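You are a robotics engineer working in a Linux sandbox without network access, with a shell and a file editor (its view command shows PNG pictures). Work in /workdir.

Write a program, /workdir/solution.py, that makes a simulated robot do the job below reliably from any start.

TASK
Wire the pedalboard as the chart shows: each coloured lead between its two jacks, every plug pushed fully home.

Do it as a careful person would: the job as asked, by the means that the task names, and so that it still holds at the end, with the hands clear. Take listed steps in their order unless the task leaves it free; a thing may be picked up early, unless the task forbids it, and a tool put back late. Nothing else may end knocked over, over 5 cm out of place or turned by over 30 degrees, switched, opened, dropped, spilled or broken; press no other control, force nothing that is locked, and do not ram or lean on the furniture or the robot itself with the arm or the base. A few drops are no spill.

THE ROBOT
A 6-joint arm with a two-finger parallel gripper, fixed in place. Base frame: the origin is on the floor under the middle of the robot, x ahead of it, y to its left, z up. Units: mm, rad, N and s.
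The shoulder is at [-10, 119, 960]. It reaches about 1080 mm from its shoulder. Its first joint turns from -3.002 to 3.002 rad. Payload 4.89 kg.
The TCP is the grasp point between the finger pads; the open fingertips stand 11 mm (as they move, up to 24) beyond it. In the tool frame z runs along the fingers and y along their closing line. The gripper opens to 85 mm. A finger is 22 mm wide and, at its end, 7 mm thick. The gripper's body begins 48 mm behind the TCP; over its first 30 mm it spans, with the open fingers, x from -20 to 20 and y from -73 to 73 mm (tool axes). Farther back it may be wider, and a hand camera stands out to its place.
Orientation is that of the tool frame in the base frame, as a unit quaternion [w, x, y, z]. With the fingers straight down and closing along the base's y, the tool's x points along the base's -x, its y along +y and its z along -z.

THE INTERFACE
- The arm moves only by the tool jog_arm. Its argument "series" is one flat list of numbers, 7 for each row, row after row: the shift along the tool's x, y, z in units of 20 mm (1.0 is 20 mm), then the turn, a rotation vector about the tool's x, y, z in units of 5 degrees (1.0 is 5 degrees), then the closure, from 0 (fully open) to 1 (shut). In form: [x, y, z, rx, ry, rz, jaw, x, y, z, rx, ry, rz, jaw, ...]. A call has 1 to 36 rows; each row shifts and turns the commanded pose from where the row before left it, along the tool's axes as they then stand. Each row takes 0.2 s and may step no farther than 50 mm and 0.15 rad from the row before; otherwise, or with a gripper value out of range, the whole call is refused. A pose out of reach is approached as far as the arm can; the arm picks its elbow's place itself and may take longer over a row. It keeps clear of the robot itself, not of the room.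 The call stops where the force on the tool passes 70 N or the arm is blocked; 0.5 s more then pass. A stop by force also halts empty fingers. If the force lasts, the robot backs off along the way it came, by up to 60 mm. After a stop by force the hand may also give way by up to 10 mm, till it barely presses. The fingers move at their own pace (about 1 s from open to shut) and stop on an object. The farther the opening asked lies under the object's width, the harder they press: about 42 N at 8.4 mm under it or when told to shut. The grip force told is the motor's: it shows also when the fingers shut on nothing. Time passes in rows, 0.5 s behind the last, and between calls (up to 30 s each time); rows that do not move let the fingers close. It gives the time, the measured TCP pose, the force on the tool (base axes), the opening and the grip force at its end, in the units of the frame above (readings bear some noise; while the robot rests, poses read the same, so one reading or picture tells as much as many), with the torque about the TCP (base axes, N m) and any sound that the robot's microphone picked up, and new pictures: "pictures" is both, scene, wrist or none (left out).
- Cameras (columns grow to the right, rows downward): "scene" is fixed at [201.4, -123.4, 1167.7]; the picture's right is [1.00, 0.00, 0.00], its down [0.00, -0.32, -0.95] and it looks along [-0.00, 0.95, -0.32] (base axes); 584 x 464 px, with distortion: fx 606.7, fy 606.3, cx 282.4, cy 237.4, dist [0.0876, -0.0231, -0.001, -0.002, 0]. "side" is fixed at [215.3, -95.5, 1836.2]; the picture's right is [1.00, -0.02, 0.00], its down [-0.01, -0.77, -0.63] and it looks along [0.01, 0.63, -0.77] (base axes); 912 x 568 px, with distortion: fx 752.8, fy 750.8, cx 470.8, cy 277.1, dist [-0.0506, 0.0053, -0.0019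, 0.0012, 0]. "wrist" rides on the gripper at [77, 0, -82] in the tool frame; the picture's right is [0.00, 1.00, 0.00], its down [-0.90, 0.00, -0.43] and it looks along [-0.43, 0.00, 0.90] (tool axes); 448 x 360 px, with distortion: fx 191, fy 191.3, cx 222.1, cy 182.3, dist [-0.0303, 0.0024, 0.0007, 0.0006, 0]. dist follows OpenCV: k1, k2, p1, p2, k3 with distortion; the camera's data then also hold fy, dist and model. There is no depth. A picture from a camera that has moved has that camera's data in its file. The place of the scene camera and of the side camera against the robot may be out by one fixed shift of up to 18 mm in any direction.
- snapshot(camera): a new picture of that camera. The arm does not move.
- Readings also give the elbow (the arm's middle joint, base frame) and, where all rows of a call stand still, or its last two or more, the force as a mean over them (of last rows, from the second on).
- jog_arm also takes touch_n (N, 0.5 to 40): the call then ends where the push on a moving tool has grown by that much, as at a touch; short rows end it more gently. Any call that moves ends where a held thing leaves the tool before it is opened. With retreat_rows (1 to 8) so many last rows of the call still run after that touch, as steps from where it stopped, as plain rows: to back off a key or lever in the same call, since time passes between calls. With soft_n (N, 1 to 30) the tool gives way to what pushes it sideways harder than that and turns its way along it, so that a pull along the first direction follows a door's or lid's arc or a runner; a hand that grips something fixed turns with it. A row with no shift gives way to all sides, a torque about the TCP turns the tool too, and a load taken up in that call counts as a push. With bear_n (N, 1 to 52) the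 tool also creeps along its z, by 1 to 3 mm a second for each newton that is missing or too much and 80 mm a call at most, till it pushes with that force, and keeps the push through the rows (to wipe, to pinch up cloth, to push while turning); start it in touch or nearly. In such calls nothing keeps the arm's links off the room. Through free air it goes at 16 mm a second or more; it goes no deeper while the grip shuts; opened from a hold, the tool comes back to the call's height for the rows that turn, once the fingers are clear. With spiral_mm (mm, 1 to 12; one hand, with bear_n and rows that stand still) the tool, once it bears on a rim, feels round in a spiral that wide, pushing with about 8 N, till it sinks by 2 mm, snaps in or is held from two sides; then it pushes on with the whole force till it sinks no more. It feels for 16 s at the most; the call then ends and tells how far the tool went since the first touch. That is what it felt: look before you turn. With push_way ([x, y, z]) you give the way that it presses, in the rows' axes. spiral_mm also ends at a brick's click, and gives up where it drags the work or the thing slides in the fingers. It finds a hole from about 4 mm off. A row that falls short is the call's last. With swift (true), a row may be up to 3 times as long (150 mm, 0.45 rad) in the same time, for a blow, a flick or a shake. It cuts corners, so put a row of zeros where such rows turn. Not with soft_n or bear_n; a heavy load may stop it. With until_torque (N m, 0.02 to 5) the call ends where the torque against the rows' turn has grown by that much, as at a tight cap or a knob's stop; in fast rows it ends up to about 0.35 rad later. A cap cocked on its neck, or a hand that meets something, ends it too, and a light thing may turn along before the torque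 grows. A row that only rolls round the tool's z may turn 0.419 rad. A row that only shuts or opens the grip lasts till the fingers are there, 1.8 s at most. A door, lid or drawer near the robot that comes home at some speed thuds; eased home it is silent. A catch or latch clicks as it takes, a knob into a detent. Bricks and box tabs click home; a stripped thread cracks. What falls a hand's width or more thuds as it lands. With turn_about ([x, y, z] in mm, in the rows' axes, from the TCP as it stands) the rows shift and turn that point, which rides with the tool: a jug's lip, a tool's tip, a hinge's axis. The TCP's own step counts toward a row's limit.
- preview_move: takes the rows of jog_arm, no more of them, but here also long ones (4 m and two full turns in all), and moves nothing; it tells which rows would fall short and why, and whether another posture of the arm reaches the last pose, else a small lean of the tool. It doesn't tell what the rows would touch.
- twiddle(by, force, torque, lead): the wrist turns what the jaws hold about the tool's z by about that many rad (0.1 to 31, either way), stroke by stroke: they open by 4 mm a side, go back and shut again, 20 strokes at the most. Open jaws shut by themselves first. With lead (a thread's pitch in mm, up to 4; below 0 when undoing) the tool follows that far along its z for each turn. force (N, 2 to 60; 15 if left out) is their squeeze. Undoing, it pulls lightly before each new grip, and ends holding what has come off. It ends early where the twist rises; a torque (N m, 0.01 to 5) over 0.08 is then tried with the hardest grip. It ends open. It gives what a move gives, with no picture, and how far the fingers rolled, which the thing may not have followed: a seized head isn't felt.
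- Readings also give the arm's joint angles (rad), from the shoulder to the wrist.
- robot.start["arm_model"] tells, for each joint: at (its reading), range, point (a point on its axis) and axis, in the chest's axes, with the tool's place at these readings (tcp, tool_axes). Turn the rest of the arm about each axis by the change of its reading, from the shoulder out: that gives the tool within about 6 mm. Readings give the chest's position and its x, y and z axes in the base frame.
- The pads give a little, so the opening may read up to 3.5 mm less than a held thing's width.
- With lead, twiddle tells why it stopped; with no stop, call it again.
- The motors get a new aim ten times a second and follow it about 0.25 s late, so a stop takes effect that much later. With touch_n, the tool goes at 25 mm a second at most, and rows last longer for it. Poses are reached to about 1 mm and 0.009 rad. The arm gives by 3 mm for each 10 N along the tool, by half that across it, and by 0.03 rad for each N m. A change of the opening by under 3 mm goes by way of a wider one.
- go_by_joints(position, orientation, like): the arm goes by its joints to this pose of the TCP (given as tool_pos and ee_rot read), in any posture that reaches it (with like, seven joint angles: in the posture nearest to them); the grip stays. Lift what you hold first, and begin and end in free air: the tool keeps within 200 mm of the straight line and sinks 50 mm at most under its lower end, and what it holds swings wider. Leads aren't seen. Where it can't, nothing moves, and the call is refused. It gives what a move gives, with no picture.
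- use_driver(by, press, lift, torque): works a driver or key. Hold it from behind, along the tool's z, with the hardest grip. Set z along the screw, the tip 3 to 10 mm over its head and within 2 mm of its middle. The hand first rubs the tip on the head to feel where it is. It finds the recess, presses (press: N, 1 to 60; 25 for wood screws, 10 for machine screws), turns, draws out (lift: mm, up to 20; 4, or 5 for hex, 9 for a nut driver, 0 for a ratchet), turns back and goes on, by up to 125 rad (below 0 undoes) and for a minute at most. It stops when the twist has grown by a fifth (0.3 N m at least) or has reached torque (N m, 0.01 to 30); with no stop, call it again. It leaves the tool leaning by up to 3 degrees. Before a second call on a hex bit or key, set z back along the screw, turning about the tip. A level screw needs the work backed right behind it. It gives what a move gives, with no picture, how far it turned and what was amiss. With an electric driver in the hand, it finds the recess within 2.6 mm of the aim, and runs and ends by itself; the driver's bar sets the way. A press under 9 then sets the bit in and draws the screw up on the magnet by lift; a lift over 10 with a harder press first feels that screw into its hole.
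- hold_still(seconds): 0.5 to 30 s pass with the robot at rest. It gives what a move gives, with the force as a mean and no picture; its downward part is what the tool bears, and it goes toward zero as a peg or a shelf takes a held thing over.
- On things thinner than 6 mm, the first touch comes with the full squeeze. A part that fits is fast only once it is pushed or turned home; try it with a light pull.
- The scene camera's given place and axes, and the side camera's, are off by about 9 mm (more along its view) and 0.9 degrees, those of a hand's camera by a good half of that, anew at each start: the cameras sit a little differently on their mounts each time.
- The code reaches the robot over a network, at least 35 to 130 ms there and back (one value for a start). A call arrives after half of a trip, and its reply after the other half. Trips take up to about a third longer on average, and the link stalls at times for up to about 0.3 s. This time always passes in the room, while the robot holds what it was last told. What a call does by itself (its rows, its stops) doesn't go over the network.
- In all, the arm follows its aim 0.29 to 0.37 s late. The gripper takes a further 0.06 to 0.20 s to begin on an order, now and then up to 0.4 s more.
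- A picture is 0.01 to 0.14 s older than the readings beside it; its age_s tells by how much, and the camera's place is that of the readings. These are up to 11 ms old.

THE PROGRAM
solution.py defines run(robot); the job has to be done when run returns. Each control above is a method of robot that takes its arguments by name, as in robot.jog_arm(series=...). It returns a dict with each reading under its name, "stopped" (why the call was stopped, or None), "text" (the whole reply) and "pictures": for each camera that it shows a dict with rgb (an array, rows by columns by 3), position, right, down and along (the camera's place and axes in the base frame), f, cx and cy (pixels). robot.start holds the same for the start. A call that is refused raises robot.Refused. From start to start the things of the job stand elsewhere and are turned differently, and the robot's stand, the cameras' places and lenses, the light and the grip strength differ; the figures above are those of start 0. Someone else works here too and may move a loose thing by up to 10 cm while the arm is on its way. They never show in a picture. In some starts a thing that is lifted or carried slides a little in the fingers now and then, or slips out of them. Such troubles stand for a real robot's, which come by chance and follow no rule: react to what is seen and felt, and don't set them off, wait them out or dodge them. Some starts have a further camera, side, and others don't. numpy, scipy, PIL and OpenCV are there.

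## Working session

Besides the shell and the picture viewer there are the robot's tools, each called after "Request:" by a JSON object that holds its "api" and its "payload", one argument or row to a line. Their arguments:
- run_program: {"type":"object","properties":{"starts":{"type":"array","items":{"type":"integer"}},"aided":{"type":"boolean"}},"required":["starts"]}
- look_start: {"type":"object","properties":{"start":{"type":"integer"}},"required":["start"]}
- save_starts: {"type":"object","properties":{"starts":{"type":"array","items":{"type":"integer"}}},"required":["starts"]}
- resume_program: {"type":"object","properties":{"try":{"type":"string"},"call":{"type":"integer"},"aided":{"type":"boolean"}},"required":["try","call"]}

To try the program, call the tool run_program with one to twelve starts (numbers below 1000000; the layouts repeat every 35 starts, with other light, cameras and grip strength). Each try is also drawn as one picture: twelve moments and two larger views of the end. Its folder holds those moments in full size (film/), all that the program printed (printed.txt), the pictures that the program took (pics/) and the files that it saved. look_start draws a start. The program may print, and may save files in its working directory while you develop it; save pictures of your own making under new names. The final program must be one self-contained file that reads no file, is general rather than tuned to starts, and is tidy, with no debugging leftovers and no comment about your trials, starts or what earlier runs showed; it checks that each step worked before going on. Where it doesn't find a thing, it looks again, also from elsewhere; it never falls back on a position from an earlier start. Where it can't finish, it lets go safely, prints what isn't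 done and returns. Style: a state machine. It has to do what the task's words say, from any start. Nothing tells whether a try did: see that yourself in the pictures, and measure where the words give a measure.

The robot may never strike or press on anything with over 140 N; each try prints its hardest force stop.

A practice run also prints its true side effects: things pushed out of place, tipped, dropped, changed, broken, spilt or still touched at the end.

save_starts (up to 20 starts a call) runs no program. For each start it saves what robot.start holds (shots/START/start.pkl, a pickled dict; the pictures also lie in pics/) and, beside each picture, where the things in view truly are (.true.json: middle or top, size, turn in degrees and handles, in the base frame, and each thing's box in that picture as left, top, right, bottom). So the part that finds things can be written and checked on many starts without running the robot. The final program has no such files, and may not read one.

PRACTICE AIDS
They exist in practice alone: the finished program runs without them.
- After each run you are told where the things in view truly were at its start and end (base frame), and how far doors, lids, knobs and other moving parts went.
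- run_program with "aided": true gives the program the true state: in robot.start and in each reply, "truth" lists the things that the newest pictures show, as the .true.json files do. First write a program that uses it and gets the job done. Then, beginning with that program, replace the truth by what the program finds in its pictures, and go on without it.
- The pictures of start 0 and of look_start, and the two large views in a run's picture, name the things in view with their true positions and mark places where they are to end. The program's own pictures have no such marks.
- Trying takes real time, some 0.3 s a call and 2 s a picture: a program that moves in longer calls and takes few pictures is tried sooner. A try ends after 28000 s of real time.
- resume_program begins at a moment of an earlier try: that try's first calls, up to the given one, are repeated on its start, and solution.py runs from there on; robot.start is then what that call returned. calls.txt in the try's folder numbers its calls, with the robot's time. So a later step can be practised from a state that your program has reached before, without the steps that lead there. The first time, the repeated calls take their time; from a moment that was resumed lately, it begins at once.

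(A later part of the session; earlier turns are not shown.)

```bash
cd /workdir && cat src/c_leads.py src/d_plan.py
```

```text
# ---------------------------------------------------------------------------------------------- finding the leads

def ramp(values, zero, one):
    return np.clip((values - zero) / (one - zero), 0, 1)


class Sight:
    """A view with maps, from 0 to 1, of each lead's colour and of black. Colours are judged against the table's."""

    def __init__(self, view, board):
        self.view = view
        warm, cool, green = view.tints(0.6)
        spots = grid(board.to_base([50, -140, -JACK_HEIGHT]), board.axes[:, 0], board.axes[:, 1], 330, 110, 4)
        table = view.sample(cv2.merge([warm, cool, green, view.free]), spots)
        table = np.median(table[table[..., 3] > 0.99], axis=0)
        warm, cool = warm - table[0], cool - table[1]
        around = np.log(cv2.medianBlur(view.rgb[..., 1].copy(), 51).astype(np.float32) + 4)
        light = green - np.clip(around, table[2] - 0.5, table[2] + 0.3)
        bluish = ramp(cool - 2 * warm, 0.8, 1.5) * ramp(warm, -0.15, -0.3)
        not_blue = 1 - cv2.dilate(bluish, np.ones((3, 3)))
        self.maps = {
            "red": ramp(warm, 0.15, 0.6) * ramp(cool, -0.55, -0.3) * ramp(cool, 0.8, 0.55),
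            "blue": bluish,
            "yellow": ramp(cool, -0.2, -0.65) * ramp(warm, 0.25, 0.12) * ramp(light, -1.1, -0.7),
            "white": ramp(cool - warm, 0.2, 0.42) * ramp(light, -0.45, -0.1) * not_blue,
        }
        self.black = ramp(light, -0.5, -1.0) * ramp(warm, 0.3, 0.1)

    def others(self, colour):
        return sum(tint for name, tint in self.maps.items() if name != colour)


@dataclass(frozen=True)
class Plug:
    colour: str
    front: np.ndarray           # the middle of the handle's front face
    heading: float              # where the pin points
    pitch: float = 0.0          # by how much it points up

    @property
    def make(self):
        return MAKES[self.colour]

    @property
    def way(self):
        return level(self.heading) * np.cos(self.pitch) + UP * np.sin(self.pitch)

    @property
    def middle(self):
        return self.front - self.way * self.make.handle / 2

    def distance(self, points):
        """Of points from the axis, between the pin's tip and the first stretch of cable."""
        along = np.clip((points - self.front) @ self.way, -50, self.make.pin)
        return np.linalg.norm(points - self.front - np.outer(along, self.way), axis=1)

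    def changed(self, by):
        """The plug moved along, to the left and up, then turned and pitched about its handle's middle."""
        turned = replace(self, heading=self.heading + by[3], pitch=self.pitch + by[4])
        middle = self.middle + by[0] * self.way + by[1] * level(self.heading + np.pi / 2) + by[2] * UP
        return replace(turned, front=middle + turned.way * self.make.handle / 2)


class Stretch(Plug):
    """A piece of cable, to be taken as if it were a plug."""
    make = CORD


class Likeness:
    """Compares drawings of a plug with the pixels around the place where it is thought to be."""

    def __init__(self, plug, sights, ahead=4):
        parts = []
        for sight in sights:
            view, mask = sight.view, np.zeros(sight.black.shape, np.uint8)
            ends = view.project([plug.front + ahead * plug.way, plug.front - 34 * plug.way]).round().astype(int)
            size = view.pixel_size(plug.middle)
            if size > 0.2 and view.sample(view.free, plug.middle) > 0.5:
                cv2.line(mask, tuple(ends[0]), tuple(ends[1]), 1, round(2 * (plug.make.radius + 4) / size))
                rows, columns = np.nonzero(mask * view.free)
                rays = view.rays(np.column_stack([columns, rows]))
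                parts.append(np.column_stack([
                    np.tile(view.place, (len(rows), 1)), rays / np.linalg.norm(rays, axis=1, keepdims=True),
                    np.full(len(rows), size), sight.maps[plug.colour][rows, columns], sight.black[rows, columns],
                    sight.others(plug.colour)[rows, columns]]))
        self.views = len(parts)
        data = np.vstack(parts) if parts else np.zeros((0, 10))
        self.eyes, self.rays = data[:, :3], data[:, 3:6]
        self.size, self.colour, self.black, other = data[:, 6:].T
        self.weight = 1 - ramp(other, 0.5, 0.9)         # another lead may hide the plug

    def draw(self, plug):
        """How much of each pixel shows the handle, the relief, and things of uncertain look (pin and cable)."""
        make, offset = plug.make, self.eyes - plug.front
        cosine = self.rays @ plug.way
        sine = np.sqrt(np.maximum(1 - cosine ** 2, 1e-3))
        aside = np.abs(np.sum(offset * np.cross(self.rays, plug.way), axis=1)) / sine
        along = (offset @ plug.way - cosine * np.sum(offset * self.rays, axis=1)) / sine ** 2

        def cylinder(rear, front, radius):
            bulge = np.abs(cosine) * np.sqrt(np.maximum(radius ** 2 - aside ** 2, 0))
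            inside = np.minimum(radius - aside, np.minimum(along - rear, front - along) * sine + bulge)
            return np.clip(0.5 + inside / (2 * self.size), 0, 1)

        rear = -make.handle - make.relief
        handle, pin = cylinder(-make.handle, 0, make.radius), cylinder(0, make.pin, make.pin_radius + 0.5)
        relief, cable = cylinder(rear, -make.handle, make.relief_radius), cylinder(rear - 20, rear, 3.5)
        behind = cosine > 0
        return (handle * np.where(behind, 1 - relief, 1), relief * np.where(behind, 1, 1 - handle),
                np.maximum(pin * np.where(behind, 1 - handle, 1), cable * np.where(behind, 1, 1 - relief)))

    def misfits(self, plug):
        handle, relief, unsure = self.draw(plug)
        return np.r_[self.weight * (self.colour - handle) * (1 - unsure),
                     self.weight * 0.7 * (relief * (1 - self.black) + handle * self.black)]

    def fit(self, plug, free=(0, 1, 2, 3, 4)):
        """The best pose near the given one, where only these of Plug.changed's five values are free."""
        if not self.size.size:
            return plug
        steps = np.diag([1, 1, 1, 0.06, 0.06])[list(free)]
        x = least_squares(lambda x: self.misfits(plug.changed((x - 1) @ steps)), np.ones(len(free)),
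                          loss="soft_l1", f_scale=0.3, diff_step=0.05, max_nfev=15).x
        return plug.changed((x - 1) @ steps)

    def overlap(self, plug):
        """From 0 to 1: how well the handle and the patch of its colour cover each other."""
        handle, _, unsure = self.draw(plug)
        colour = self.colour * (1 - unsure)
        return self.weight @ np.minimum(handle, colour) / max(self.weight @ np.maximum(handle, colour), 1)

    def blackness(self, plug):
        relief = self.draw(plug)[1] * self.weight
        return relief @ self.black / max(relief.sum(), 1)


def fit_plug(plug, sights, table):
    """The pose near the given one that fits the pictures best, and a score from 0 to 1, which is low unless
    a black relief and a cable follow the handle. A plug that may as well lie flat is taken to do so."""
    for _ in range(2):
        likeness = Likeness(plug, sights)
        if likeness.views < 2:
            return plug, 0.0
        plug = likeness.fit(plug)
    flat = likeness.fit(plug.changed([0, 0, table + plug.make.radius - plug.middle[2], 0, -plug.pitch]), (0, 1, 3))
    if likeness.overlap(flat) > likeness.overlap(plug) - 0.025 or plug.middle[2] < flat.middle[2] - 0.5:
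        plug = flat
    cable = plug.front - np.outer([39, 42], plug.way)
    seen = sum(sight.view.sample(sight.view.free, cable).sum() for sight in sights)
    follows = sum(sight.view.sample(sight.maps[plug.colour] * sight.view.free, cable).sum() for sight in sights)
    trailed = ramp(likeness.blackness(plug), -0.1, 0.4) * ramp(follows / max(seen, 1), 0, 0.4)
    return plug, likeness.overlap(plug) * trailed


def extent(box):
    return max(side.stop - side.start for side in box)


def lead_clouds(sights, board):
    """For each colour, the points over the table that the pictures agree to be part of that lead."""
    floor = grid(board.to_base([35, -156, -JACK_HEIGHT]), board.axes[:, 0], board.axes[:, 1], 365, 144, 2.0)
    space = floor + np.arange(2, 81, 2)[:, None, None, None] * UP
    points, kept = space.reshape(-1, 3), np.arange(space.size // 3)
    for sight in sights:
        bare = sum(sight.maps.values()) + sight.black < 0.3
        kept = kept[sight.view.sample(sight.view.free * bare, points[kept]) < 0.7]
    seen = sum(sight.view.sample(sight.view.free, points[kept]) for sight in sights)
    shares = np.array([sum(sight.view.sample(sight.maps[colour] * sight.view.free, points[kept]) for sight in sights)
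                       for colour in CHART]) / np.maximum(seen, 1)
    low = points[kept, 2] < board.table + 21
    sure = (seen > np.where(low, 1.5, 2.5)) & (shares.max(axis=0) > 0.45)
    kept, colours = kept[sure], shares.argmax(axis=0)[sure]

    # A small patch that floats by itself is a chance overlap of different things.
    filled = np.zeros(space.shape[:3], np.uint8)
    filled.flat[kept] = colours + 1
    patches, _ = ndimage.label(ndimage.maximum_filter(filled, 3))
    filled *= np.array([False] + [box[0].start < 3 or extent(box) > 25
                                  for box in ndimage.find_objects(patches)])[patches]

    # A solid lump that no cable leads away from is some other thing of a lead's colour.
    for i in range(1, len(CHART) + 1):
        patches, _ = ndimage.label(ndimage.maximum_filter(filled == i, 9))
        solid = ndimage.uniform_filter(np.float32(filled == i), (11, 11, 19)) > 0.7
        for label, box in enumerate(ndimage.find_objects(patches), 1):
            if extent(box) < 65 and solid[patches == label].any():
                filled[(patches == label) & (filled == i)] = len(CHART) + 1
    return {name: space[filled == i] for i, name in enumerate([*CHART, "other things"], 1)}


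def guess_plug(colour, middle, sights):
    """The pose of a handle near this place in which a relief and a cable follow it best."""
    poses = [Plug(colour, middle, heading, pitch) for heading in deg(np.arange(0, 360, 10))
             for pitch in deg([-60, -40, -20, 0, 20])]
    poses = [replace(plug, front=middle + plug.way * ahead) for plug in poses for ahead in (7, 10, 13, 16, 19)]
    stops = np.array([-3, -9, -17, -23, -41, -44, -30, -32, -34])
    points = np.array([plug.front + np.outer(stops, plug.way) for plug in poses])
    total = sum(sight.view.sample(sight.maps[colour], points[:, :6]).sum(axis=1)
                + sight.view.sample(sight.black, points[:, 6:]).sum(axis=1) for sight in sights)
    return poses[total.argmax()]


def find_plugs(colour, cloud, sights, table):
    """The plugs of this colour, the likeliest first, sought where its cloud is just as thick as a handle."""
    cloud, thickness, seen = cloud[cloud[:, 2] < table + 52], 0, 0
    for sight in sights:
        view, own = sight.view, np.uint8(sight.maps[colour] > 0.5)
        hidden = cv2.dilate(np.uint8(sight.others(colour) > 0.5), np.ones((5, 5)))
        bridged = own | (hidden & cv2.morphologyEx(own, cv2.MORPH_CLOSE, np.ones((11, 11))))
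        depth = cv2.distanceTransform(bridged, cv2.DIST_L2, 5) - 0.5
        free = view.sample(view.free, cloud)
        thickness += free * np.minimum(view.sample(depth, cloud) * view.pixel_size(cloud) / MAKES[colour].radius, 1.2)
        seen += free
    thickness, found = thickness / np.maximum(seen, 1), []
    for _ in range(12):
        if len(cloud) == 0 or thickness.max() < 0.45:
            break
        near = np.linalg.norm(cloud - cloud[thickness.argmax()], axis=1) < 14
        middle = np.average(cloud[near], axis=0, weights=np.maximum(thickness[near] - 0.4, 0))
        plug, score = fit_plug(guess_plug(colour, middle, sights), sights, table)
        found.append((plug, score))
        if score < 0.55:        # a dark pin may have been taken for the relief
            found.append(fit_plug(plug.changed([0, 0, 0, np.pi, -2 * plug.pitch]), sights, table))
        thickness[near] = 0
        if found[-1][1] >= 0.55:
            thickness[np.linalg.norm(cloud - found[-1][0].middle, axis=1) < 14] = 0
    plugs = []
    for plug, score in sorted(found, key=lambda pair: -pair[1]):
        if score > 0.3 and all(np.linalg.norm(plug.middle - other.middle) > 9 for other in plugs):
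            plugs.append(plug)
    return plugs


def find_stretches(colour, cloud, board):
    """Straight pieces of this lead's cable that lie on the table, each taken to point toward the board."""
    flat, found = np.unique(cloud[cloud[:, 2] < board.table + 7, :2], axis=0), []
    for point in flat:
        near = flat[np.linalg.norm(flat - point, axis=1) < 14]
        middle = np.r_[near.mean(axis=0), board.table + CORD.radius]
        if len(near) < 15 or any(np.linalg.norm(middle - other.middle) < 12 for other in found):
            continue
        (across, along), ways = np.linalg.eigh(np.cov(near.T))
        if across < 2.4 ** 2 and along > 6.5 ** 2:
            heading = board.heading + wrap(2 * (np.arctan2(ways[1, 1], ways[0, 1]) - board.heading)) / 2
            found.append(Stretch(colour, middle + level(heading) * CORD.handle / 2, heading))
    return found


def seat_gap(colour, jack, board, sights):
    """How far a plug of this colour stands out of the jack, told by its relief; None if it holds no such plug."""
    gaps = np.arange(-3, MAKES[colour].pin + 0.1, 0.25)
    plugs = [Plug(colour, board.jack(jack) - gap * level(board.heading), board.heading) for gap in gaps]
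    stops = np.r_[np.arange(-23, -16.9), np.arange(-35, -27.9), np.arange(-42, -36.9)]
    points = np.array([plug.front + np.outer(stops, plug.way) for plug in plugs])
    total = seen = 0
    for sight in sights:
        free = sight.view.sample(sight.view.free, points).min(axis=1)
        tint = sight.view.sample(sight.maps[colour], points)
        total += free * (tint[:, :7].mean(axis=1) + tint[:, 15:].mean(axis=1) - 2 * tint[:, 7:15].mean(axis=1)) / 2
        seen += free
    scores = total / np.maximum(seen, 1.5)
    if scores.max() < 0.35:
        return None
    plug = plugs[scores.argmax()].changed([-1.8, 0, 0, 0, 0])
    plug = Likeness(plug, sights, ahead=-18).fit(plug, (0, 1))
    return -board.from_base(plug.front)[1]
# ---------------------------------------------------------------------------------------------- planning

# What the hand keeps clear of, as boxes of the board frame: left, right, front, back, top.
FIXTURES = np.array([[-203, 343, -8, 130, -21], [-177, 177, 0, 130, 25], [-177, 177, 45, 130, 44],
                     [193, 315, 0, 130, 125], [-500, 500, 130, 500, 240], [412, 900, -900, 900, 900]], float)
CABLE = 290.0
TILTS = deg([20, 26, 14, 32, 8, 38])        # of the hand against a plug, the best first
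LAYING_TILTS = deg([20, 10, 30, 0, 40, -15, -30])
CORD_TILTS = deg([0, 8, -8, 16])
GRIP_BACK = 23.5            # from the handle's front to the fingertips' rear edge


@dataclass(frozen=True)
class Hold:
    """How a plug sits in the fingers."""
    front: np.ndarray           # of its handle, in the tool frame
    tilt: float                 # of the hand, when the plug is level
    about: float = 0.0          # the hand's heading less the plug's: none, or half a turn

    @classmethod
    def usual(cls, make, tilt, about=0.0):
        """The fingertips reach just short of the table that the plug lies on, behind the handle's front."""
        axes = Pose(np.zeros(3), about, tilt).axes
        middle = level(0) * (GRIP_BACK - 11 * np.cos(tilt) if about == 0 else make.handle / 2)
        return cls([0, 0, 24] + (middle + UP * (make.radius - 0.7 - 11 * abs(np.sin(tilt)))) @ axes, tilt, about)

    @property
    def way(self):
        return level(0) @ Pose(np.zeros(3), self.about, self.tilt).axes

    def pose(self, front, heading, roll=0.0, pitch=0.0):
        tilt = self.tilt + pitch * np.cos(self.about)
        return Pose(front, heading + self.about, tilt, roll).carrying(self.front, front)


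@dataclass(frozen=True)
class Move:
    """Takes a plug to a jack or, with no jack, lays it on the table."""
    plug: Plug
    hold: Hold
    grasp: Pose
    opening: float
    cost: float
    slide: np.ndarray | None    # along the table, out from under other leads; None for a plug that is in its jack
    jack: str | None = None
    front: np.ndarray | None = None         # where the handle's front is to be in the end
    roll: float = 0.0


def in_loop(colour, spot, margin):
    """True if this place of the board frame will be under the lead's loop, or within a margin of it."""
    left, right = (JACKS[name][0] for name in CHART[colour])
    half = (right - left) / 2
    bend = -36 - max(CABLE - np.pi * half, 0) / 2
    return np.hypot(spot[0] - left - half, min(spot[1] - bend, 0)) < half + margin


def spans(colour, other):
    """True if the first lead has to pass over the other one."""
    (left, right), (near, far) = ([JACKS[name][0] for name in CHART[c]] for c in (colour, other))
    return right - left > far - near and (left < near < right or left < far < right)


class Planner:
    """Finds grasps that the arm reaches and that keep the hand off the fixtures and the leads."""

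    def __init__(self, kinematics, board):
        self.kinematics, self.board = kinematics, board
        self.failed = []        # grasps that did not work

    def failures(self, plug):
        """The grasps that failed at about this place."""
        return [move for move in self.failed if np.linalg.norm(move.plug.middle - plug.middle) < 8]

    def allows(self, pose, opening):
        sections = finger_sections(opening)
        z = np.linspace(sections[0, 0], sections[-1, 0], 24)
        outer, half = (np.interp(-z, -sections[:, 0], sections[:, i]) for i in (2, 3))
        ring = np.array([level(angle) for angle in np.arange(0, 6.28, 0.5)])
        hull = np.vstack([np.column_stack([a * half, b * outer, z]) for a in (-1, 1) for b in (-1, -0.5, 0.5, 1)]
                         + [ring * radius + centre for radius, centre in (
                             (40, [0, 0, -85]), (48, [0, 0, -150]), (62, [0, 0, -230]), (28, [77, 0, -78]))])
        x, y, z = self.board.from_base(pose.place + hull @ pose.axes.T).T[:, :, None]
        left, right, front, back, top = FIXTURES.T
        return (not np.any((x > left - 1) & (x < right + 1) & (y > front - 1) & (y < back) & (z < top + 1))
                and z.min() > -JACK_HEIGHT - 1 and self.kinematics.reaches(pose, self.board.table))

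    @staticmethod
    def snags(pose, opening, clutter):
        """How many points of the clutter the gripper meets on its way down to the pose."""
        sections = finger_sections(opening)
        met = np.zeros(len(clutter), bool)
        for height in np.arange(0, 70, 5):
            x, y, z = ((clutter - pose.place - UP * height) @ pose.axes).T
            outer, half = (np.interp(-z, -sections[:, 0], sections[:, i]) for i in (2, 3))
            met |= (z < sections[0, 0]) & (np.abs(x) < half) & (np.abs(y) < outer)
        return met.sum()

    @staticmethod
    def clutter(plug, clouds):
        """The points of the leads around a plug, without its own."""
        return np.vstack([cloud[(apart > plug.make.radius + 12 * (colour == plug.colour)) & (apart < 130)]
                          for colour, cloud in clouds.items() for apart in [plug.distance(cloud)]])

    def way_out(self, plug, clutter):
        """The slide along the table after which the plug can be lifted without another lead, and its cost."""
        ahead, left, options = level(plug.heading), level(plug.heading + np.pi / 2), []
        over = clutter[clutter[:, 2] > plug.middle[2] + 3]
        pose = Hold.usual(plug.make, TILTS[0]).pose(plug.front, plug.heading)
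        for back in (0, 15, 30, 45):
            for side in (0, -15, 15, -30, 30):
                slide = left * side - ahead * back
                offset = over - plug.front - slide
                covered = np.sum((np.abs(offset @ left) < plug.make.radius + 2) & (offset @ ahead > -45)
                                 & (offset @ ahead < plug.make.pin + 3))
                tip = self.board.from_base(plug.front + slide + ahead * plug.make.pin)
                if not slide.any() or -230 < tip[1] < -14:
                    options.append((2 * covered + self.snags(pose.shifted(slide + UP * 5), 2 * plug.make.radius, over)
                                    + np.linalg.norm(slide) / 5, slide))
        return min(options, key=lambda option: option[0])

    def grasps(self, plug, clouds, tilts, abouts=(0.0,)):
        """The ways to take a loose plug, the best first."""
        clutter, moves = self.clutter(plug, clouds), []
        hindrance, slide = self.way_out(plug, self.clutter(plug, {**clouds, plug.colour: np.zeros((0, 3))}))
        heading = self.board.heading + wrap(plug.heading - self.board.heading + 1.2) - 1.2
        for about in abouts:
            for rank, tilt in enumerate(tilts):
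                hold = Hold.usual(plug.make, tilt, -about * np.sign(heading - self.board.heading + 1.2))
                pose = hold.pose(plug.front, heading, pitch=plug.pitch)
                lowest = (pose.place + np.array([[-11, 0, 24], [11, 0, 24]]) @ pose.axes.T)[:, 2].min()
                pose = pose.shifted(UP * max(self.board.table + 0.7 - lowest, 0))
                for spare in (11, 6):
                    opening = 2 * plug.make.radius + spare
                    failed = sum(15 + 25 * (move.opening == opening) + 25 * (move.hold.tilt == tilt)
                                 for move in self.failures(plug))
                    cost = self.snags(pose, opening, clutter) + hindrance + failed + 3 * rank + 11 - spare + 5 * about
                    moves.append(Move(plug, hold, pose, opening, cost, slide))
        return (move for move in sorted(moves, key=lambda move: move.cost)
                if all(self.allows(move.grasp.shifted(by), move.opening) for by in (0, slide + UP * 5, UP * 70)))

    def rolls(self, hold, jack, opening):
        """The rolls of the hand with which it can set a plug in this jack."""
        for roll in deg([0, -10, -20]):
            home = hold.pose(self.board.jack(jack), self.board.heading, roll)
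            if self.allows(home, opening) and self.allows(home.shifted(UP * 60), opening):
                yield roll

    def plugging(self, plug, jack, clouds):
        """The best move of a loose plug into the jack, or None."""
        return next((replace(move, jack=jack, front=self.board.jack(jack), roll=roll)
                     for move in self.grasps(plug, clouds, TILTS)
                     for roll in self.rolls(move.hold, jack, move.opening)), None)

    def seating(self, plug, jack, clouds):
        """The best move to push on a plug that is partly in the jack, or None."""
        clutter, opening, moves = self.clutter(plug, clouds), 2 * plug.make.radius + 9, []
        for rank, tilt in enumerate(TILTS):
            hold = Hold.usual(plug.make, tilt)
            for roll in self.rolls(hold, jack, opening):
                pose = hold.pose(plug.front, self.board.heading, roll)
                cost = self.snags(pose, opening, clutter) + 3 * rank + 50 * abs(roll)
                moves.append(Move(plug, hold, pose, opening, cost, None, jack, self.board.jack(jack), roll))
        return min(moves, key=lambda move: move.cost, default=None)

    def free_spots(self, colour, wish, clouds, loops):
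        """Places for a handle's front on the table, those first that are clear and near the wished one
        (board frame). The loops that the named leads have when wired count as taken."""
        points = {name: self.board.from_base(cloud) for name, cloud in clouds.items()}
        spots = []
        for x in np.arange(-260, 321, 10.0):
            for y in np.arange(-180, -64, 15.0):
                crowd = {name: np.sum((np.abs(p[:, 0] - x) < 24) & (p[:, 1] < y + 35) & (p[:, 1] > y - 50))
                         for name, p in points.items()}
                cost = (np.hypot(x - wish[0], y - wish[1]) + sum(crowd.values()) - 0.98 * crowd[colour]
                        + 300 * any(in_loop(name, (x, y - 13), 35) for name in loops))
                spots.append((cost, self.board.to_base([x, y, MAKES[colour].radius - JACK_HEIGHT])))
        return [spot for _, spot in sorted(spots, key=lambda pair: pair[0])[:12]]

    def laying(self, plug, spots, clouds):
        """The best move of a loose plug to one of the spots, where it points at the board, or None."""
        tilts = CORD_TILTS if plug.make is CORD else LAYING_TILTS
        return next((replace(move, front=spot) for move in self.grasps(plug, clouds, tilts, (0.0, np.pi))
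                     for spot in spots if self.allows(move.hold.pose(spot, self.board.heading), move.opening)), None)
```

```bash
cd /workdir && cat src/e_job.py; cat src/dev.py; awk 'length>120 {print FILENAME": "FNR": "length}' src/[a-e]_*.py
```

```text
# ---------------------------------------------------------------------------------------------- the job

# Shifts of the hand, one after the other, while no camera shows the board.
SEARCH = np.array([(0, 0, 80), (-160, 0, 0), (0, -100, 0), (-160, 0, 0), (0, 160, 0), (160, 0, 0)], float)
# Poses of the TCP for measuring the jacks: x, y, z in the board frame, then heading and tilt in degrees.
SURVEY = [(0, -75, 85, 0, 30), (30, -55, 45, 0, 38), (120, -90, 55, -30, 35), (-20, -80, 55, 35, 35),
          (0, -110, 110, -90, 0), (120, -130, 40, -180, -45), (-70, -135, 45, -180, -45), (0, -90, 110, 0, 0)]
# Places of the camera for seeing the leads: x, y, z in the board frame, then the hand's tilt in degrees.
SCAN = [(-270, -230, 185, 10), (-200, -115, 175, 5), (-130, -230, 185, 10), (-60, -115, 175, 5), (10, -230, 185, 10),
        (80, -115, 175, 5), (150, -230, 185, 10), (220, -125, 170, 8), (290, -230, 175, 12)]
# Shifts of those places for looking again.
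ASIDES = np.array([(0, 0, 0), (35, 25, -25), (-35, -55, 0), (20, -30, -35), (-25, 45, 10)], float)
CAMERA = np.array([77.0, 0.0, -82.0])
CARRY_HEIGHT = 68.0         # of a plug over the table, above the plugs in the jacks
SLACK = 215.0               # two plugs of a lead that are farther apart drag each other
# Where the pin is tried around a jack: to the right and up.
PECKS = [(0, 0), (0, 2.5), (0, -2.5), (2.2, 0), (-2.2, 0), (0, 5), (0, -5), (2.2, 2.5), (-2.2, 2.5), (2.2, -2.5),
         (-2.2, -2.5)]
MOST_MOVES = 40
MOST_SURVEYS = 3


class State(Enum):
    LOCATE = auto()         # find the board roughly
    SURVEY = auto()         # measure the jacks and the camera's mount
    SCAN = auto()           # see where the leads are, and how deep the plugs sit
    CHOOSE = auto()         # plan the next move
    APPROACH = auto()       # go over a loose plug and check it
    GRASP = auto()
    LIFT = auto()
    LAY = auto()            # set the plug down on the table
    CARRY = auto()          # bring it before its jack
    ENTER = auto()          # feel the pin into the jack
    PRESS = auto()          # push the plug home
    PUT_BACK = auto()       # give the try up
    RELEASE = auto()
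    PARK = auto()           # go clear and report
    DONE = auto()


class Job:
    """The state machine. Each state is a method that gives the next state."""

    def __init__(self, robot):
        self.robot, self.hand, self.kinematics = robot, Hand(robot), Kinematics(robot.start)
        self.board = self.planner = self.move = self.hold = None
        self.sights, self.clouds, self.loose = [], {}, {}
        self.gaps = dict.fromkeys(LEAD_AT)      # how far each jack's plug stands out; None for no plug
        self.home_gaps = {}                     # the same as first seen after the plug was pushed home
        self.pushes = Counter()
        self.moves = self.surveys = self.vain_scans = 0

    def run(self):
        state = State.LOCATE
        while state is not State.DONE:
            try:
                state = getattr(self, state.name.lower())()
            except self.robot.Refused as refusal:
                print(f"A call was refused in state {state.name}: {refusal}")
                state = State.DONE if state is State.PARK else State.PARK

    # ---- finding things

    def locate(self):
        """Finds the pedals with any camera, then goes over them and makes sure with the hand's camera."""
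        for shift in SEARCH:
            views = (View(self.robot.snapshot(camera=name)["pictures"][name])
                     for name in ("scene", "side", "wrist") if name in self.robot.start["pictures"])
            for board in filter(None, map(sight_board, views)):
                self.board = self.confirm(board)
                if self.board:
                    return State.SURVEY
            self.hand.shift(shift, rest=2, touch_n=10)
        print("The pedalboard was not found.")
        return State.PARK

    def confirm(self, board):
        """The board's pose as seen from well above it, once two looks from different places agree; else None."""
        hand, last = self.hand, None
        for x in (-70, 70, -70, 70):
            pose = Pose(board.to_base([x, -110, 230]), board.heading, deg(10))
            pose = pose.shifted(UP * max(0, self.robot.start["tool_pos"][2] - pose.place[2]))
            arrived = self.kinematics.reaches(pose, board.table) and hand.go(pose, rest=2, touch_n=10)
            board = sight_board(hand.look()) if arrived else None
            if board is None or last and np.linalg.norm(board.origin - last.origin) < 20:
                return board
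            last = board
        return None

    def survey(self):
        """Measures the row of jacks from many sides, which also tells how the camera sits on the hand.
        Until it has seen the jacks twice, the hand stops at a light touch."""
        hand, board, sightings, misfit = self.hand, self.board, [], np.inf
        for x, y, z, heading, tilt in SURVEY:
            place = board.to_base(np.add([x, y, z], [15 * self.surveys, 0, 0]))
            pose = Pose(place, board.heading + deg(heading), deg(tilt))
            if not self.kinematics.reaches(pose, board.table):
                continue
            if not hand.go(pose, rest=2, **({} if len(sightings) >= 2 else {"touch_n": 10})):
                break
            view = hand.look()
            board = board if sightings else align_board(view, board)
            jacks = find_jacks(view, board, 7.0) if board else {}
            if len(jacks) >= 3:
                sightings.append((view.picture, jacks))
                board, hand.mount, misfit = calibrate(sightings, board, hand.mount)
            elif not sightings:
                break
        self.surveys += 1
        if len(sightings) >= 4 and misfit < 0.5:
            self.board, self.planner = board, Planner(self.kinematics, board)
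            return State.SCAN
        hand.mount = np.zeros(6)
        hand.shift(UP * 120)
        if self.surveys < MOST_SURVEYS:
            return State.LOCATE
        print("The jacks could not be measured.")
        return State.PARK

    def scan(self):
        """Looks over the table and the jacks from several places."""
        hand, board = self.hand, self.board
        hand.closure, self.sights = 0.0, []
        for x, y, z, tilt in SCAN[::1 if board.from_base(hand.place)[0] < 20 else -1]:
            for ease in range(6):
                camera = board.to_base(ASIDES[self.vain_scans] + [x - 10 * ease, y - 15 * ease, z - 5 * ease])
                pose = Pose(camera, board.heading, deg(tilt + 4 * ease)).carrying(CAMERA, camera)
                if self.planner.allows(pose, FULL_OPENING):
                    hand.go(pose, step=45, rest=2)
                    self.sights.append(Sight(hand.look(), board))
                    break
        self.take_stock()
        return State.CHOOSE

    def take_stock(self):
        """Works out from the scan's pictures which plugs are in their jacks and where the others lie."""
        board = self.board
        self.clouds = lead_clouds(self.sights, board)
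        for colour, jacks in CHART.items():
            self.gaps.update({jack: seat_gap(colour, jack, board, self.sights) for jack in jacks})
            taken = [board.jack(jack) for jack in jacks if self.gaps[jack] is not None]
            plugs = [plug for plug in find_plugs(colour, self.clouds[colour], self.sights, board.table)
                     if board.from_base(plug.middle)[2] < -12
                     or all(np.linalg.norm(plug.front - jack) > 32 for jack in taken)]
            self.loose[colour] = sorted(plugs[:2 - len(taken)], key=lambda plug: board.from_base(plug.middle)[0])
        for jack, first in self.home_gaps.items():
            if first is None:
                self.home_gaps[jack] = self.gaps[jack]

    # ---- choosing the next move

    def is_home(self, jack):
        """True if the jack's plug was pushed home and has not been seen to come out since."""
        gap, first = self.gaps[jack], self.home_gaps.get(jack)
        return gap is not None and first is not None and gap < min(first + 0.9, 1.3)

    def open_jacks(self, colour):
        return [jack for jack in CHART[colour] if self.gaps[jack] is None]

    def choose(self):
        """Takes the most urgent move; with none, looks again from other places."""
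        if all(map(self.is_home, LEAD_AT)) or self.moves >= MOST_MOVES:
            return State.PARK
        self.move = next(filter(None, self.candidates()), None)
        if self.move is None:
            self.vain_scans += 1
            return State.SCAN if self.vain_scans < len(ASIDES) else State.PARK
        self.vain_scans = 0
        self.moves += 1
        return State.GRASP if self.move.slide is None or self.move.plug.make is CORD else State.APPROACH

    def candidates(self):
        """Moves, the most urgent first: plugs that stand out, a lead that is begun, leads that others pass over.
        A lead is passed by only after it has been looked for again, or when its grasps keep failing."""
        for jack, gap in self.gaps.items():
            if gap is not None and not self.is_home(jack):
                front = self.board.jack(jack) - level(self.board.heading) * gap
                yield self.planner.seating(Plug(LEAD_AT[jack], front, self.board.heading), jack, self.clouds)
        pending = [colour for colour in CHART if self.open_jacks(colour)]
        waiting = [colour for colour in pending if any(spans(colour, other) for other in pending)]
        failed = Counter(move.plug.colour for move in self.planner.failed)
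        order = sorted(pending, key=lambda name: (name in waiting, failed[name] // 5, len(self.open_jacks(name))))
        for colour in order[:1] if self.vain_scans < 2 else order:
            if len(self.open_jacks(colour)) == 2 and self.moves < MOST_MOVES / 2:
                yield from (self.clearing(other, colour) for other in pending
                            if other != colour and MAKES[other] is PATCH and not spans(colour, other))
            move = self.wiring(colour)
            if move is None and self.vain_scans >= 2:
                yield self.freeing(colour, None)
            elif move and len(self.planner.failures(move.plug)) % 3 == 2:
                self.planner.failed.append(move)
                yield self.freeing(colour, move.plug)
            yield move

    def spots(self, colour, wish):
        """Places to lay a plug of this lead, outside the loops of leads that are wired or will be before it."""
        loops = [name for name in CHART if name != colour and (spans(colour, name) or not self.open_jacks(name))]
        return self.planner.free_spots(colour, wish, self.clouds, loops)

    def clearing(self, colour, owner):
        """The next move that takes a lead's plugs sideways out of the area that another lead will sweep over on
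        its way to its jacks, where their long pins would catch it; None if they are clear, or hard to get at."""
        ends = [JACKS[jack][0] for jack in CHART[owner]]
        corners = [(x, y) for x in ends for y in (0, -130)] + [
            self.board.from_base(plug.front - plug.way * back)[:2] for plug in self.loose[owner] for back in (0, 165)]
        area = cv2.convexHull(np.float32(corners))
        places = [self.board.from_base(plug.middle)[:2] for plug in self.loose[colour]]
        if not any(in_loop(owner, place, 40) or cv2.pointPolygonTest(area, place, True) > -12 for place in places):
            return None
        side = 1 if JACKS[CHART[colour][0]][0] > np.mean(ends) else -1
        near = side * max(np.max(side * area[..., 0]) + 40, max(side * x for x in ends) + 55)
        wishes = [near + side * 62, near][-len(places):]
        for plug, (x, y), wish in zip(self.loose[colour][::-side], places[::-side], wishes):
            spots = [spot for spot in self.spots(colour, (wish, np.clip(y + 13, -120, -80)))
                     if (self.board.from_base(spot)[0] - x) * side > 18]
            move = self.planner.laying(plug, spots, self.clouds) if (wish - x) * side > 18 else None
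            if move and (move.cost < 50 or spans(colour, owner)):
                return move
        return None

    def wiring(self, colour):
        """The next move that brings a lead to its jacks. Of two loose plugs that one goes first which leads away
        from the other without dragging it under a loop."""
        plugs, jacks = self.loose[colour], self.open_jacks(colour)
        places = [self.board.from_base(plug.middle)[:2] for plug in plugs]
        if len(plugs) < len(jacks):
            if not plugs or self.vain_scans < 2:
                return None
            jacks = [min(jacks, key=lambda jack: abs(JACKS[jack][0] - places[0][0]))]
        loops = [name for name in CHART if not self.open_jacks(name)]
        options = []
        for plug, jack, other, side in zip(plugs, jacks, places[::-1], (1, -1)):
            move, fault = self.planner.plugging(plug, jack, self.clouds), 0.0
            if len(plugs) == 2:
                offset = other - [JACKS[jack][0], 0]
                drag = [other - offset * part for part in np.arange(0, 1 - SLACK / np.linalg.norm(offset), 0.02)]
                fault = (60 * any(in_loop(name, other, 45) for name in loops) - 0.5 * min(offset[0] * side, 150)
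                         + 500 * any(in_loop(name, spot, 25) for name in loops for spot in drag)
                         + 500 * (offset[0] * side < -30))
            if move:
                options.append((move.cost + fault, fault, move))
        _, fault, move = min(options, key=lambda option: option[0], default=(0, np.inf, None))
        if fault < 300:
            return move
        if move is None:
            wishes = [(plug, (JACKS[jack][0], -100)) for plug, jack in zip(plugs, jacks)]
        else:
            middle = np.mean([JACKS[jack][0] for jack in jacks])
            nearer = int(abs(places[1][0] - middle) < abs(places[0][0] - middle))
            wishes = [(plugs[nearer], (middle, -140))] if abs(places[nearer][0] - middle) > 60 else []
        layings = (self.planner.laying(plug, self.spots(colour, wish), self.clouds) for plug, wish in wishes)
        return next(filter(None, layings), move)

    def freeing(self, colour, stuck):
        """The move that draws a lead into the open by its cable, when a plug is stuck or is not to be seen."""
        spots = self.spots(colour, (np.mean([JACKS[jack][0] for jack in CHART[colour]]), -150))
        rear = stuck.front - stuck.way * 55 if stuck else spots[0]
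        stretches = sorted((stretch for stretch in find_stretches(colour, self.clouds[colour], self.board)
                            if np.linalg.norm(stretch.front - spots[0]) > 40),
                           key=lambda stretch: np.linalg.norm(stretch.middle - rear))
        moves = filter(None, (self.planner.laying(stretch, spots, self.clouds) for stretch in stretches[:10]))
        return min(moves, key=lambda move: move.cost + np.linalg.norm(move.plug.middle - rear) / 3, default=None)

    # ---- handling a plug

    @property
    def holding(self):
        """True if the fingers stand as far apart as the move's plug is thick."""
        make = self.move.plug.make
        return abs(self.hand.opening - 2 * make.radius) < (3.5 if make is CORD else 2)

    def tip(self):
        """Where the pin's tip is taken to be, from the jack, in the board's axes."""
        tip = self.hand.place + self.hand.axes @ (self.hold.front + self.hold.way * self.move.plug.make.pin)
        return (tip - self.move.front) @ self.board.axes

    def approach(self):
        """Goes over the plug and makes sure, from close by, that it still lies there."""
        hand, move = self.hand, self.move
        hand.closure = 1 - move.opening / FULL_OPENING
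        over = move.grasp.shifted(UP * 70 - level(move.grasp.heading) * 10)
        arrived = hand.go(over.shifted(UP * max(0, hand.place[2] - 20 - over.place[2]))) and hand.go(over, rest=2)
        sight = Sight(hand.look(), self.board)
        if not arrived or Likeness(move.plug, [sight]).overlap(move.plug) < 0.3:
            self.planner.failed.append(move)
            return State.RELEASE
        plug, _ = fit_plug(move.plug, self.sights + [sight], self.board.table)
        self.move = (self.planner.plugging(plug, move.jack, self.clouds) if move.jack else
                     self.planner.laying(plug, [move.front], self.clouds)) or move
        return State.GRASP

    def grasp(self):
        """Lowers the fingers around the handle and shuts them. Their depth and opening tell if they have it."""
        hand, move = self.hand, self.move
        hand.closure = 1 - move.opening / FULL_OPENING
        if hand.go(move.grasp.shifted(UP * 70)) and hand.go(move.grasp.shifted(UP * 18), step=12, rest=1):
            hand.settle(move.grasp.place + UP * 18, 0.8)
            hand.shift(UP * (move.grasp.place[2] - hand.place[2]), step=2, touch_n=4, rest=1)
        if hand.place[2] - move.grasp.place[2] < max(move.plug.make.radius - 2, 2):
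            hand.grip(0)
            if self.holding:
                self.hold = replace(move.hold, front=(move.plug.front - hand.place) @ hand.axes * [1, 0, 1])
                return State.PRESS if move.slide is None else State.LIFT
        self.planner.failed.append(move)
        return State.RELEASE

    def lift(self):
        """Slides the plug out from under other leads, and raises it."""
        hand, move = self.hand, self.move
        if move.slide.any():
            hand.shift(UP * 4)
            hand.shift(move.slide, step=8)
        if self.holding:
            hand.shift(UP * (self.board.table + CARRY_HEIGHT - move.plug.front[2]), step=15, rest=1)
        if not self.holding:
            return State.RELEASE
        return State.CARRY if move.jack else State.LAY

    def lay(self):
        """Sets the plug down at its spot; where the hand is stopped on the way, right there."""
        hand, front = self.hand, self.move.front
        down = self.hold.pose(front, self.board.heading)
        if hand.go(down.shifted(UP * (self.board.table + CARRY_HEIGHT - front[2])), step=20) and self.holding:
            hand.go(down.shifted(UP * 25), step=12)
        if self.holding:
            hand.shift(UP * (down.place[2] + 0.5 - hand.aim[2]), step=2, touch_n=3)
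        return State.RELEASE

    def carry(self):
        """Brings the pin's tip just before the jack, from above."""
        hand, move, way = self.hand, self.move, level(self.board.heading)
        mouth = self.hold.pose(move.front - way * move.plug.make.pin, self.board.heading, move.roll)
        arrived = (hand.go(mouth.shifted(UP * (CARRY_HEIGHT - JACK_HEIGHT) - way * 14), step=20) and self.holding
                   and hand.go(mouth.shifted(-way * 5), step=10, rest=2))
        if not self.holding:
            return State.RELEASE
        return State.ENTER if arrived else State.PUT_BACK

    def enter(self):
        """Feels the pin into the jack. Where it only dips in, a firmer push tells the hole from its rim."""
        hand, axes = self.hand, self.board.axes
        for right, up in PECKS:
            hand.shift(axes[:, 1] * (-4 - self.tip()[1]), step=5)
            hand.settle(hand.place + axes @ (np.array([right, -4, up]) - self.tip()), 0.5, axes[:, 1])
            hand.shift(axes[:, 1] * (7 - self.tip()[1]), step=1.2, touch_n=5)
            if 2 < self.tip()[1] < 5:
                hand.shift(axes[:, 1] * (8 - self.tip()[1]), step=1.2, touch_n=10)
            if not self.holding:
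                return State.RELEASE
            if self.tip()[1] >= 5:
                return State.PRESS
        return State.PUT_BACK

    def press(self):
        """Pushes until the plug is heard to snap home. One that stays silent is taken anew and pushed again,
        and counts as home if it then looks so."""
        hand, jack, pin = self.hand, self.move.jack, self.move.plug.make.pin
        hand.sounds = ""
        self.home_gaps.pop(jack, None)
        self.pushes[jack] += 1
        for _ in range(3):
            hand.shift(level(self.board.heading) * (pin + 8 - self.tip()[1]), step=1.2, touch_n=19)
            if "snap" in hand.sounds or not self.holding:
                break
        if "snap" in hand.sounds or (self.move.slide is None and self.tip()[1] > pin - 1):
            self.home_gaps[jack] = None
        if "snap" not in hand.sounds and self.holding and (self.tip()[1] < pin - 4 or self.pushes[jack] > 3):
            self.home_gaps.pop(jack, None)
            self.pushes[jack] = 0
            return State.PUT_BACK
        return State.RELEASE

    def put_back(self):
        """Draws the plug away from the jack, to lay it down and take it anew."""
        hand, move = self.hand, self.move
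        hand.shift(level(self.board.heading) * min(-14 - self.tip()[1], 0), step=5)
        hand.shift(UP * (CARRY_HEIGHT - JACK_HEIGHT - self.tip()[2]), step=10)
        self.move = replace(move, front=self.spots(move.plug.colour, (JACKS[move.jack][0], -110))[0], jack=None)
        return State.LAY if self.holding else State.RELEASE

    def release(self):
        """Eases off, opens the fingers no farther than they were, and rises clear of the plugs."""
        hand = self.hand
        hand.shift(hand.place - hand.aim)
        hand.grip(self.move.opening)
        hand.shift(UP * max(self.board.origin[2] + 80 - hand.place[2], 10) - level(hand.pose.heading) * 10, step=15)
        return State.SCAN

    def park(self):
        """Reports what is left undone, sets down what the hand still holds, and goes clear."""
        undone = [f"{colour} plug in {jack}" for jack, colour in LEAD_AT.items() if not self.is_home(jack)]
        print("Not done: " + ", ".join(undone) if undone else "All leads are wired and pushed home.")
        if self.hand.closure == 1:
            self.hand.shift(UP * (self.board.table + 25 - self.hand.place[2]), step=2, touch_n=3)
            self.release()
        if self.planner:
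            self.hand.go(Pose(self.board.to_base([0, -170, 200]), self.board.heading, deg(10)))
        return State.DONE


def run(robot):
    Job(robot).run()


# ------------------------------------------------------------------ development wrapper
import pickle as _pickle, time as _time, traceback as _tb
class _Rec:
    def __init__(s, robot):
        s._r = robot; s.start = robot.start; s.Refused = robot.Refused; s.log = [('start', {}, robot.start, None)]; s.tag = None
    def __getattr__(s, name):
        f = getattr(s._r, name)
        def g(**kw):
            r = f(**kw); s.log.append((name, kw, r, s.tag)); return r
        return g
_T = []
def _p(job, p):
    b = job.board.from_base(p.middle)
    return f"{p.colour[0]}({b[0]:.0f},{b[1]:.0f},{b[2]+42:.0f},h{np.degrees(wrap(p.heading-job.board.heading)):.0f},p{np.degrees(p.pitch):.0f})"
def _wrapstate(name):
    f = getattr(Job, name)
    def g(job):
        rec = job.robot; rec.tag = name; n0 = len(rec.log)
        nxt = f(job); h = job.hand; m = job.move; t = ''
        if name in ('lift', 'carry', 'press'): h.look()
        if name == 'survey' and job.planner: rec.log.append(('note', dict(board=(job.board.origin, job.board.yaw), mount=h.mount), {}, None))
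        if name == 'scan': t = ' '.join(_p(job, p) for c in job.loose for p in job.loose[c]) + ' ' + ' '.join(f'{k[0]}{k.split()[1][0]}={v:.1f}' for k, v in job.gaps.items() if v is not None)
        if name in ('choose', 'approach') and m: t = f"{_p(job, m.plug)} -> {m.jack or job.board.from_base(m.front).round()} tilt {np.degrees(m.hold.tilt):.0f} about {m.hold.about:.0f} roll {np.degrees(m.roll):.0f} open {m.opening} cost {m.cost:.0f}" + (f' slide {(m.slide @ job.board.axes).round()[:2]}' if m.slide is not None and m.slide.any() else '')
        if name == 'grasp': t = f"open {h.opening} grip {h.reply['grip_force']} dfront {(job.hold.front - m.hold.front).round(1) if job.hold else None}"
        if name in ('lift', 'carry', 'enter', 'press') and job.hold: t = f"tip {job.tip().round(1)} F {(np.array(h.reply['wrist_force']) @ job.board.axes).round(1)} open {h.opening} calls {len(rec.log)-n0} {h.sounds if name == 'press' else ''}"
        rec.log.append(('note', dict(state=name, next=nxt.name, text=t, hold=job.hold and vars(job.hold), jack=m and m.jack, plug=m and vars(m.plug)), {}, None))
        _T.append(f"[{sum(1 for e in rec.log[1:] if e[0] != 'note')}] {name}>{nxt.name.lower()} {t}")
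        return nxt
    setattr(Job, name, g)
_CHAOS = 0
_ONLY = 0
if _ONLY: Job.choose = lambda job: State.DONE
_rng = np.random.default_rng()
def _chaos(name):
    f = getattr(Job, name)
    def g(job):
        h, m, u = job.hand, job.move, _rng.random(); way = level(job.board.heading)
        if u < 0.2 * _CHAOS:
            front = m.front - way * (m.plug.make.pin + 14) * (name == 'carry'); front = np.r_[front[:2], job.board.table + CARRY_HEIGHT]
            k = _rng.random(); h.go(h.pose.toward(job.hold.pose(front, job.board.heading, m.roll), k), step=20)
            h.grip(2 * m.plug.make.radius + 5); h.grip(0); _T.append(f'   CHAOS drop {k:.1f}')
        elif u < 0.45 * _CHAOS and name == 'carry':
            d = _rng.normal(0, [2.5, 0, 2.5]); t = _rng.normal(0, deg(5))
            job.hold = replace(job.hold, front=job.hold.front + d, tilt=job.hold.tilt + t); _T.append(f'   CHAOS slide {d.round(1)} {np.degrees(t):.0f}')
        return f(job)
    setattr(Job, name, g)
if _CHAOS: _chaos('carry'); _chaos('lay')
for _s in State:
    if hasattr(Job, _s.name.lower()): _wrapstate(_s.name.lower())
_run = run
def run(robot):
    rec = _Rec(robot); _T.clear()
    if 'wrist' not in robot.start['pictures']:
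        print('resume keys', 'arm_model' in robot.start)
        rec.start = {**robot.start, 'pictures': {c: robot.snapshot(camera=c)['pictures'][c] for c in ('scene', 'wrist')}}; rec.log[0] = ('start', {}, rec.start, None)
    try: _run(rec)
    except Exception: _T.append(_tb.format_exc()); print(_T[-1][-700:])
    _pickle.dump(rec.log, open('log.pkl', 'wb')); open('trace.txt', 'w').write('\n'.join(_T) + '\n')
    print('moves', sum('choose>approach' in t for t in _T), 'snaps', sum('snap' in t for t in _T))
```

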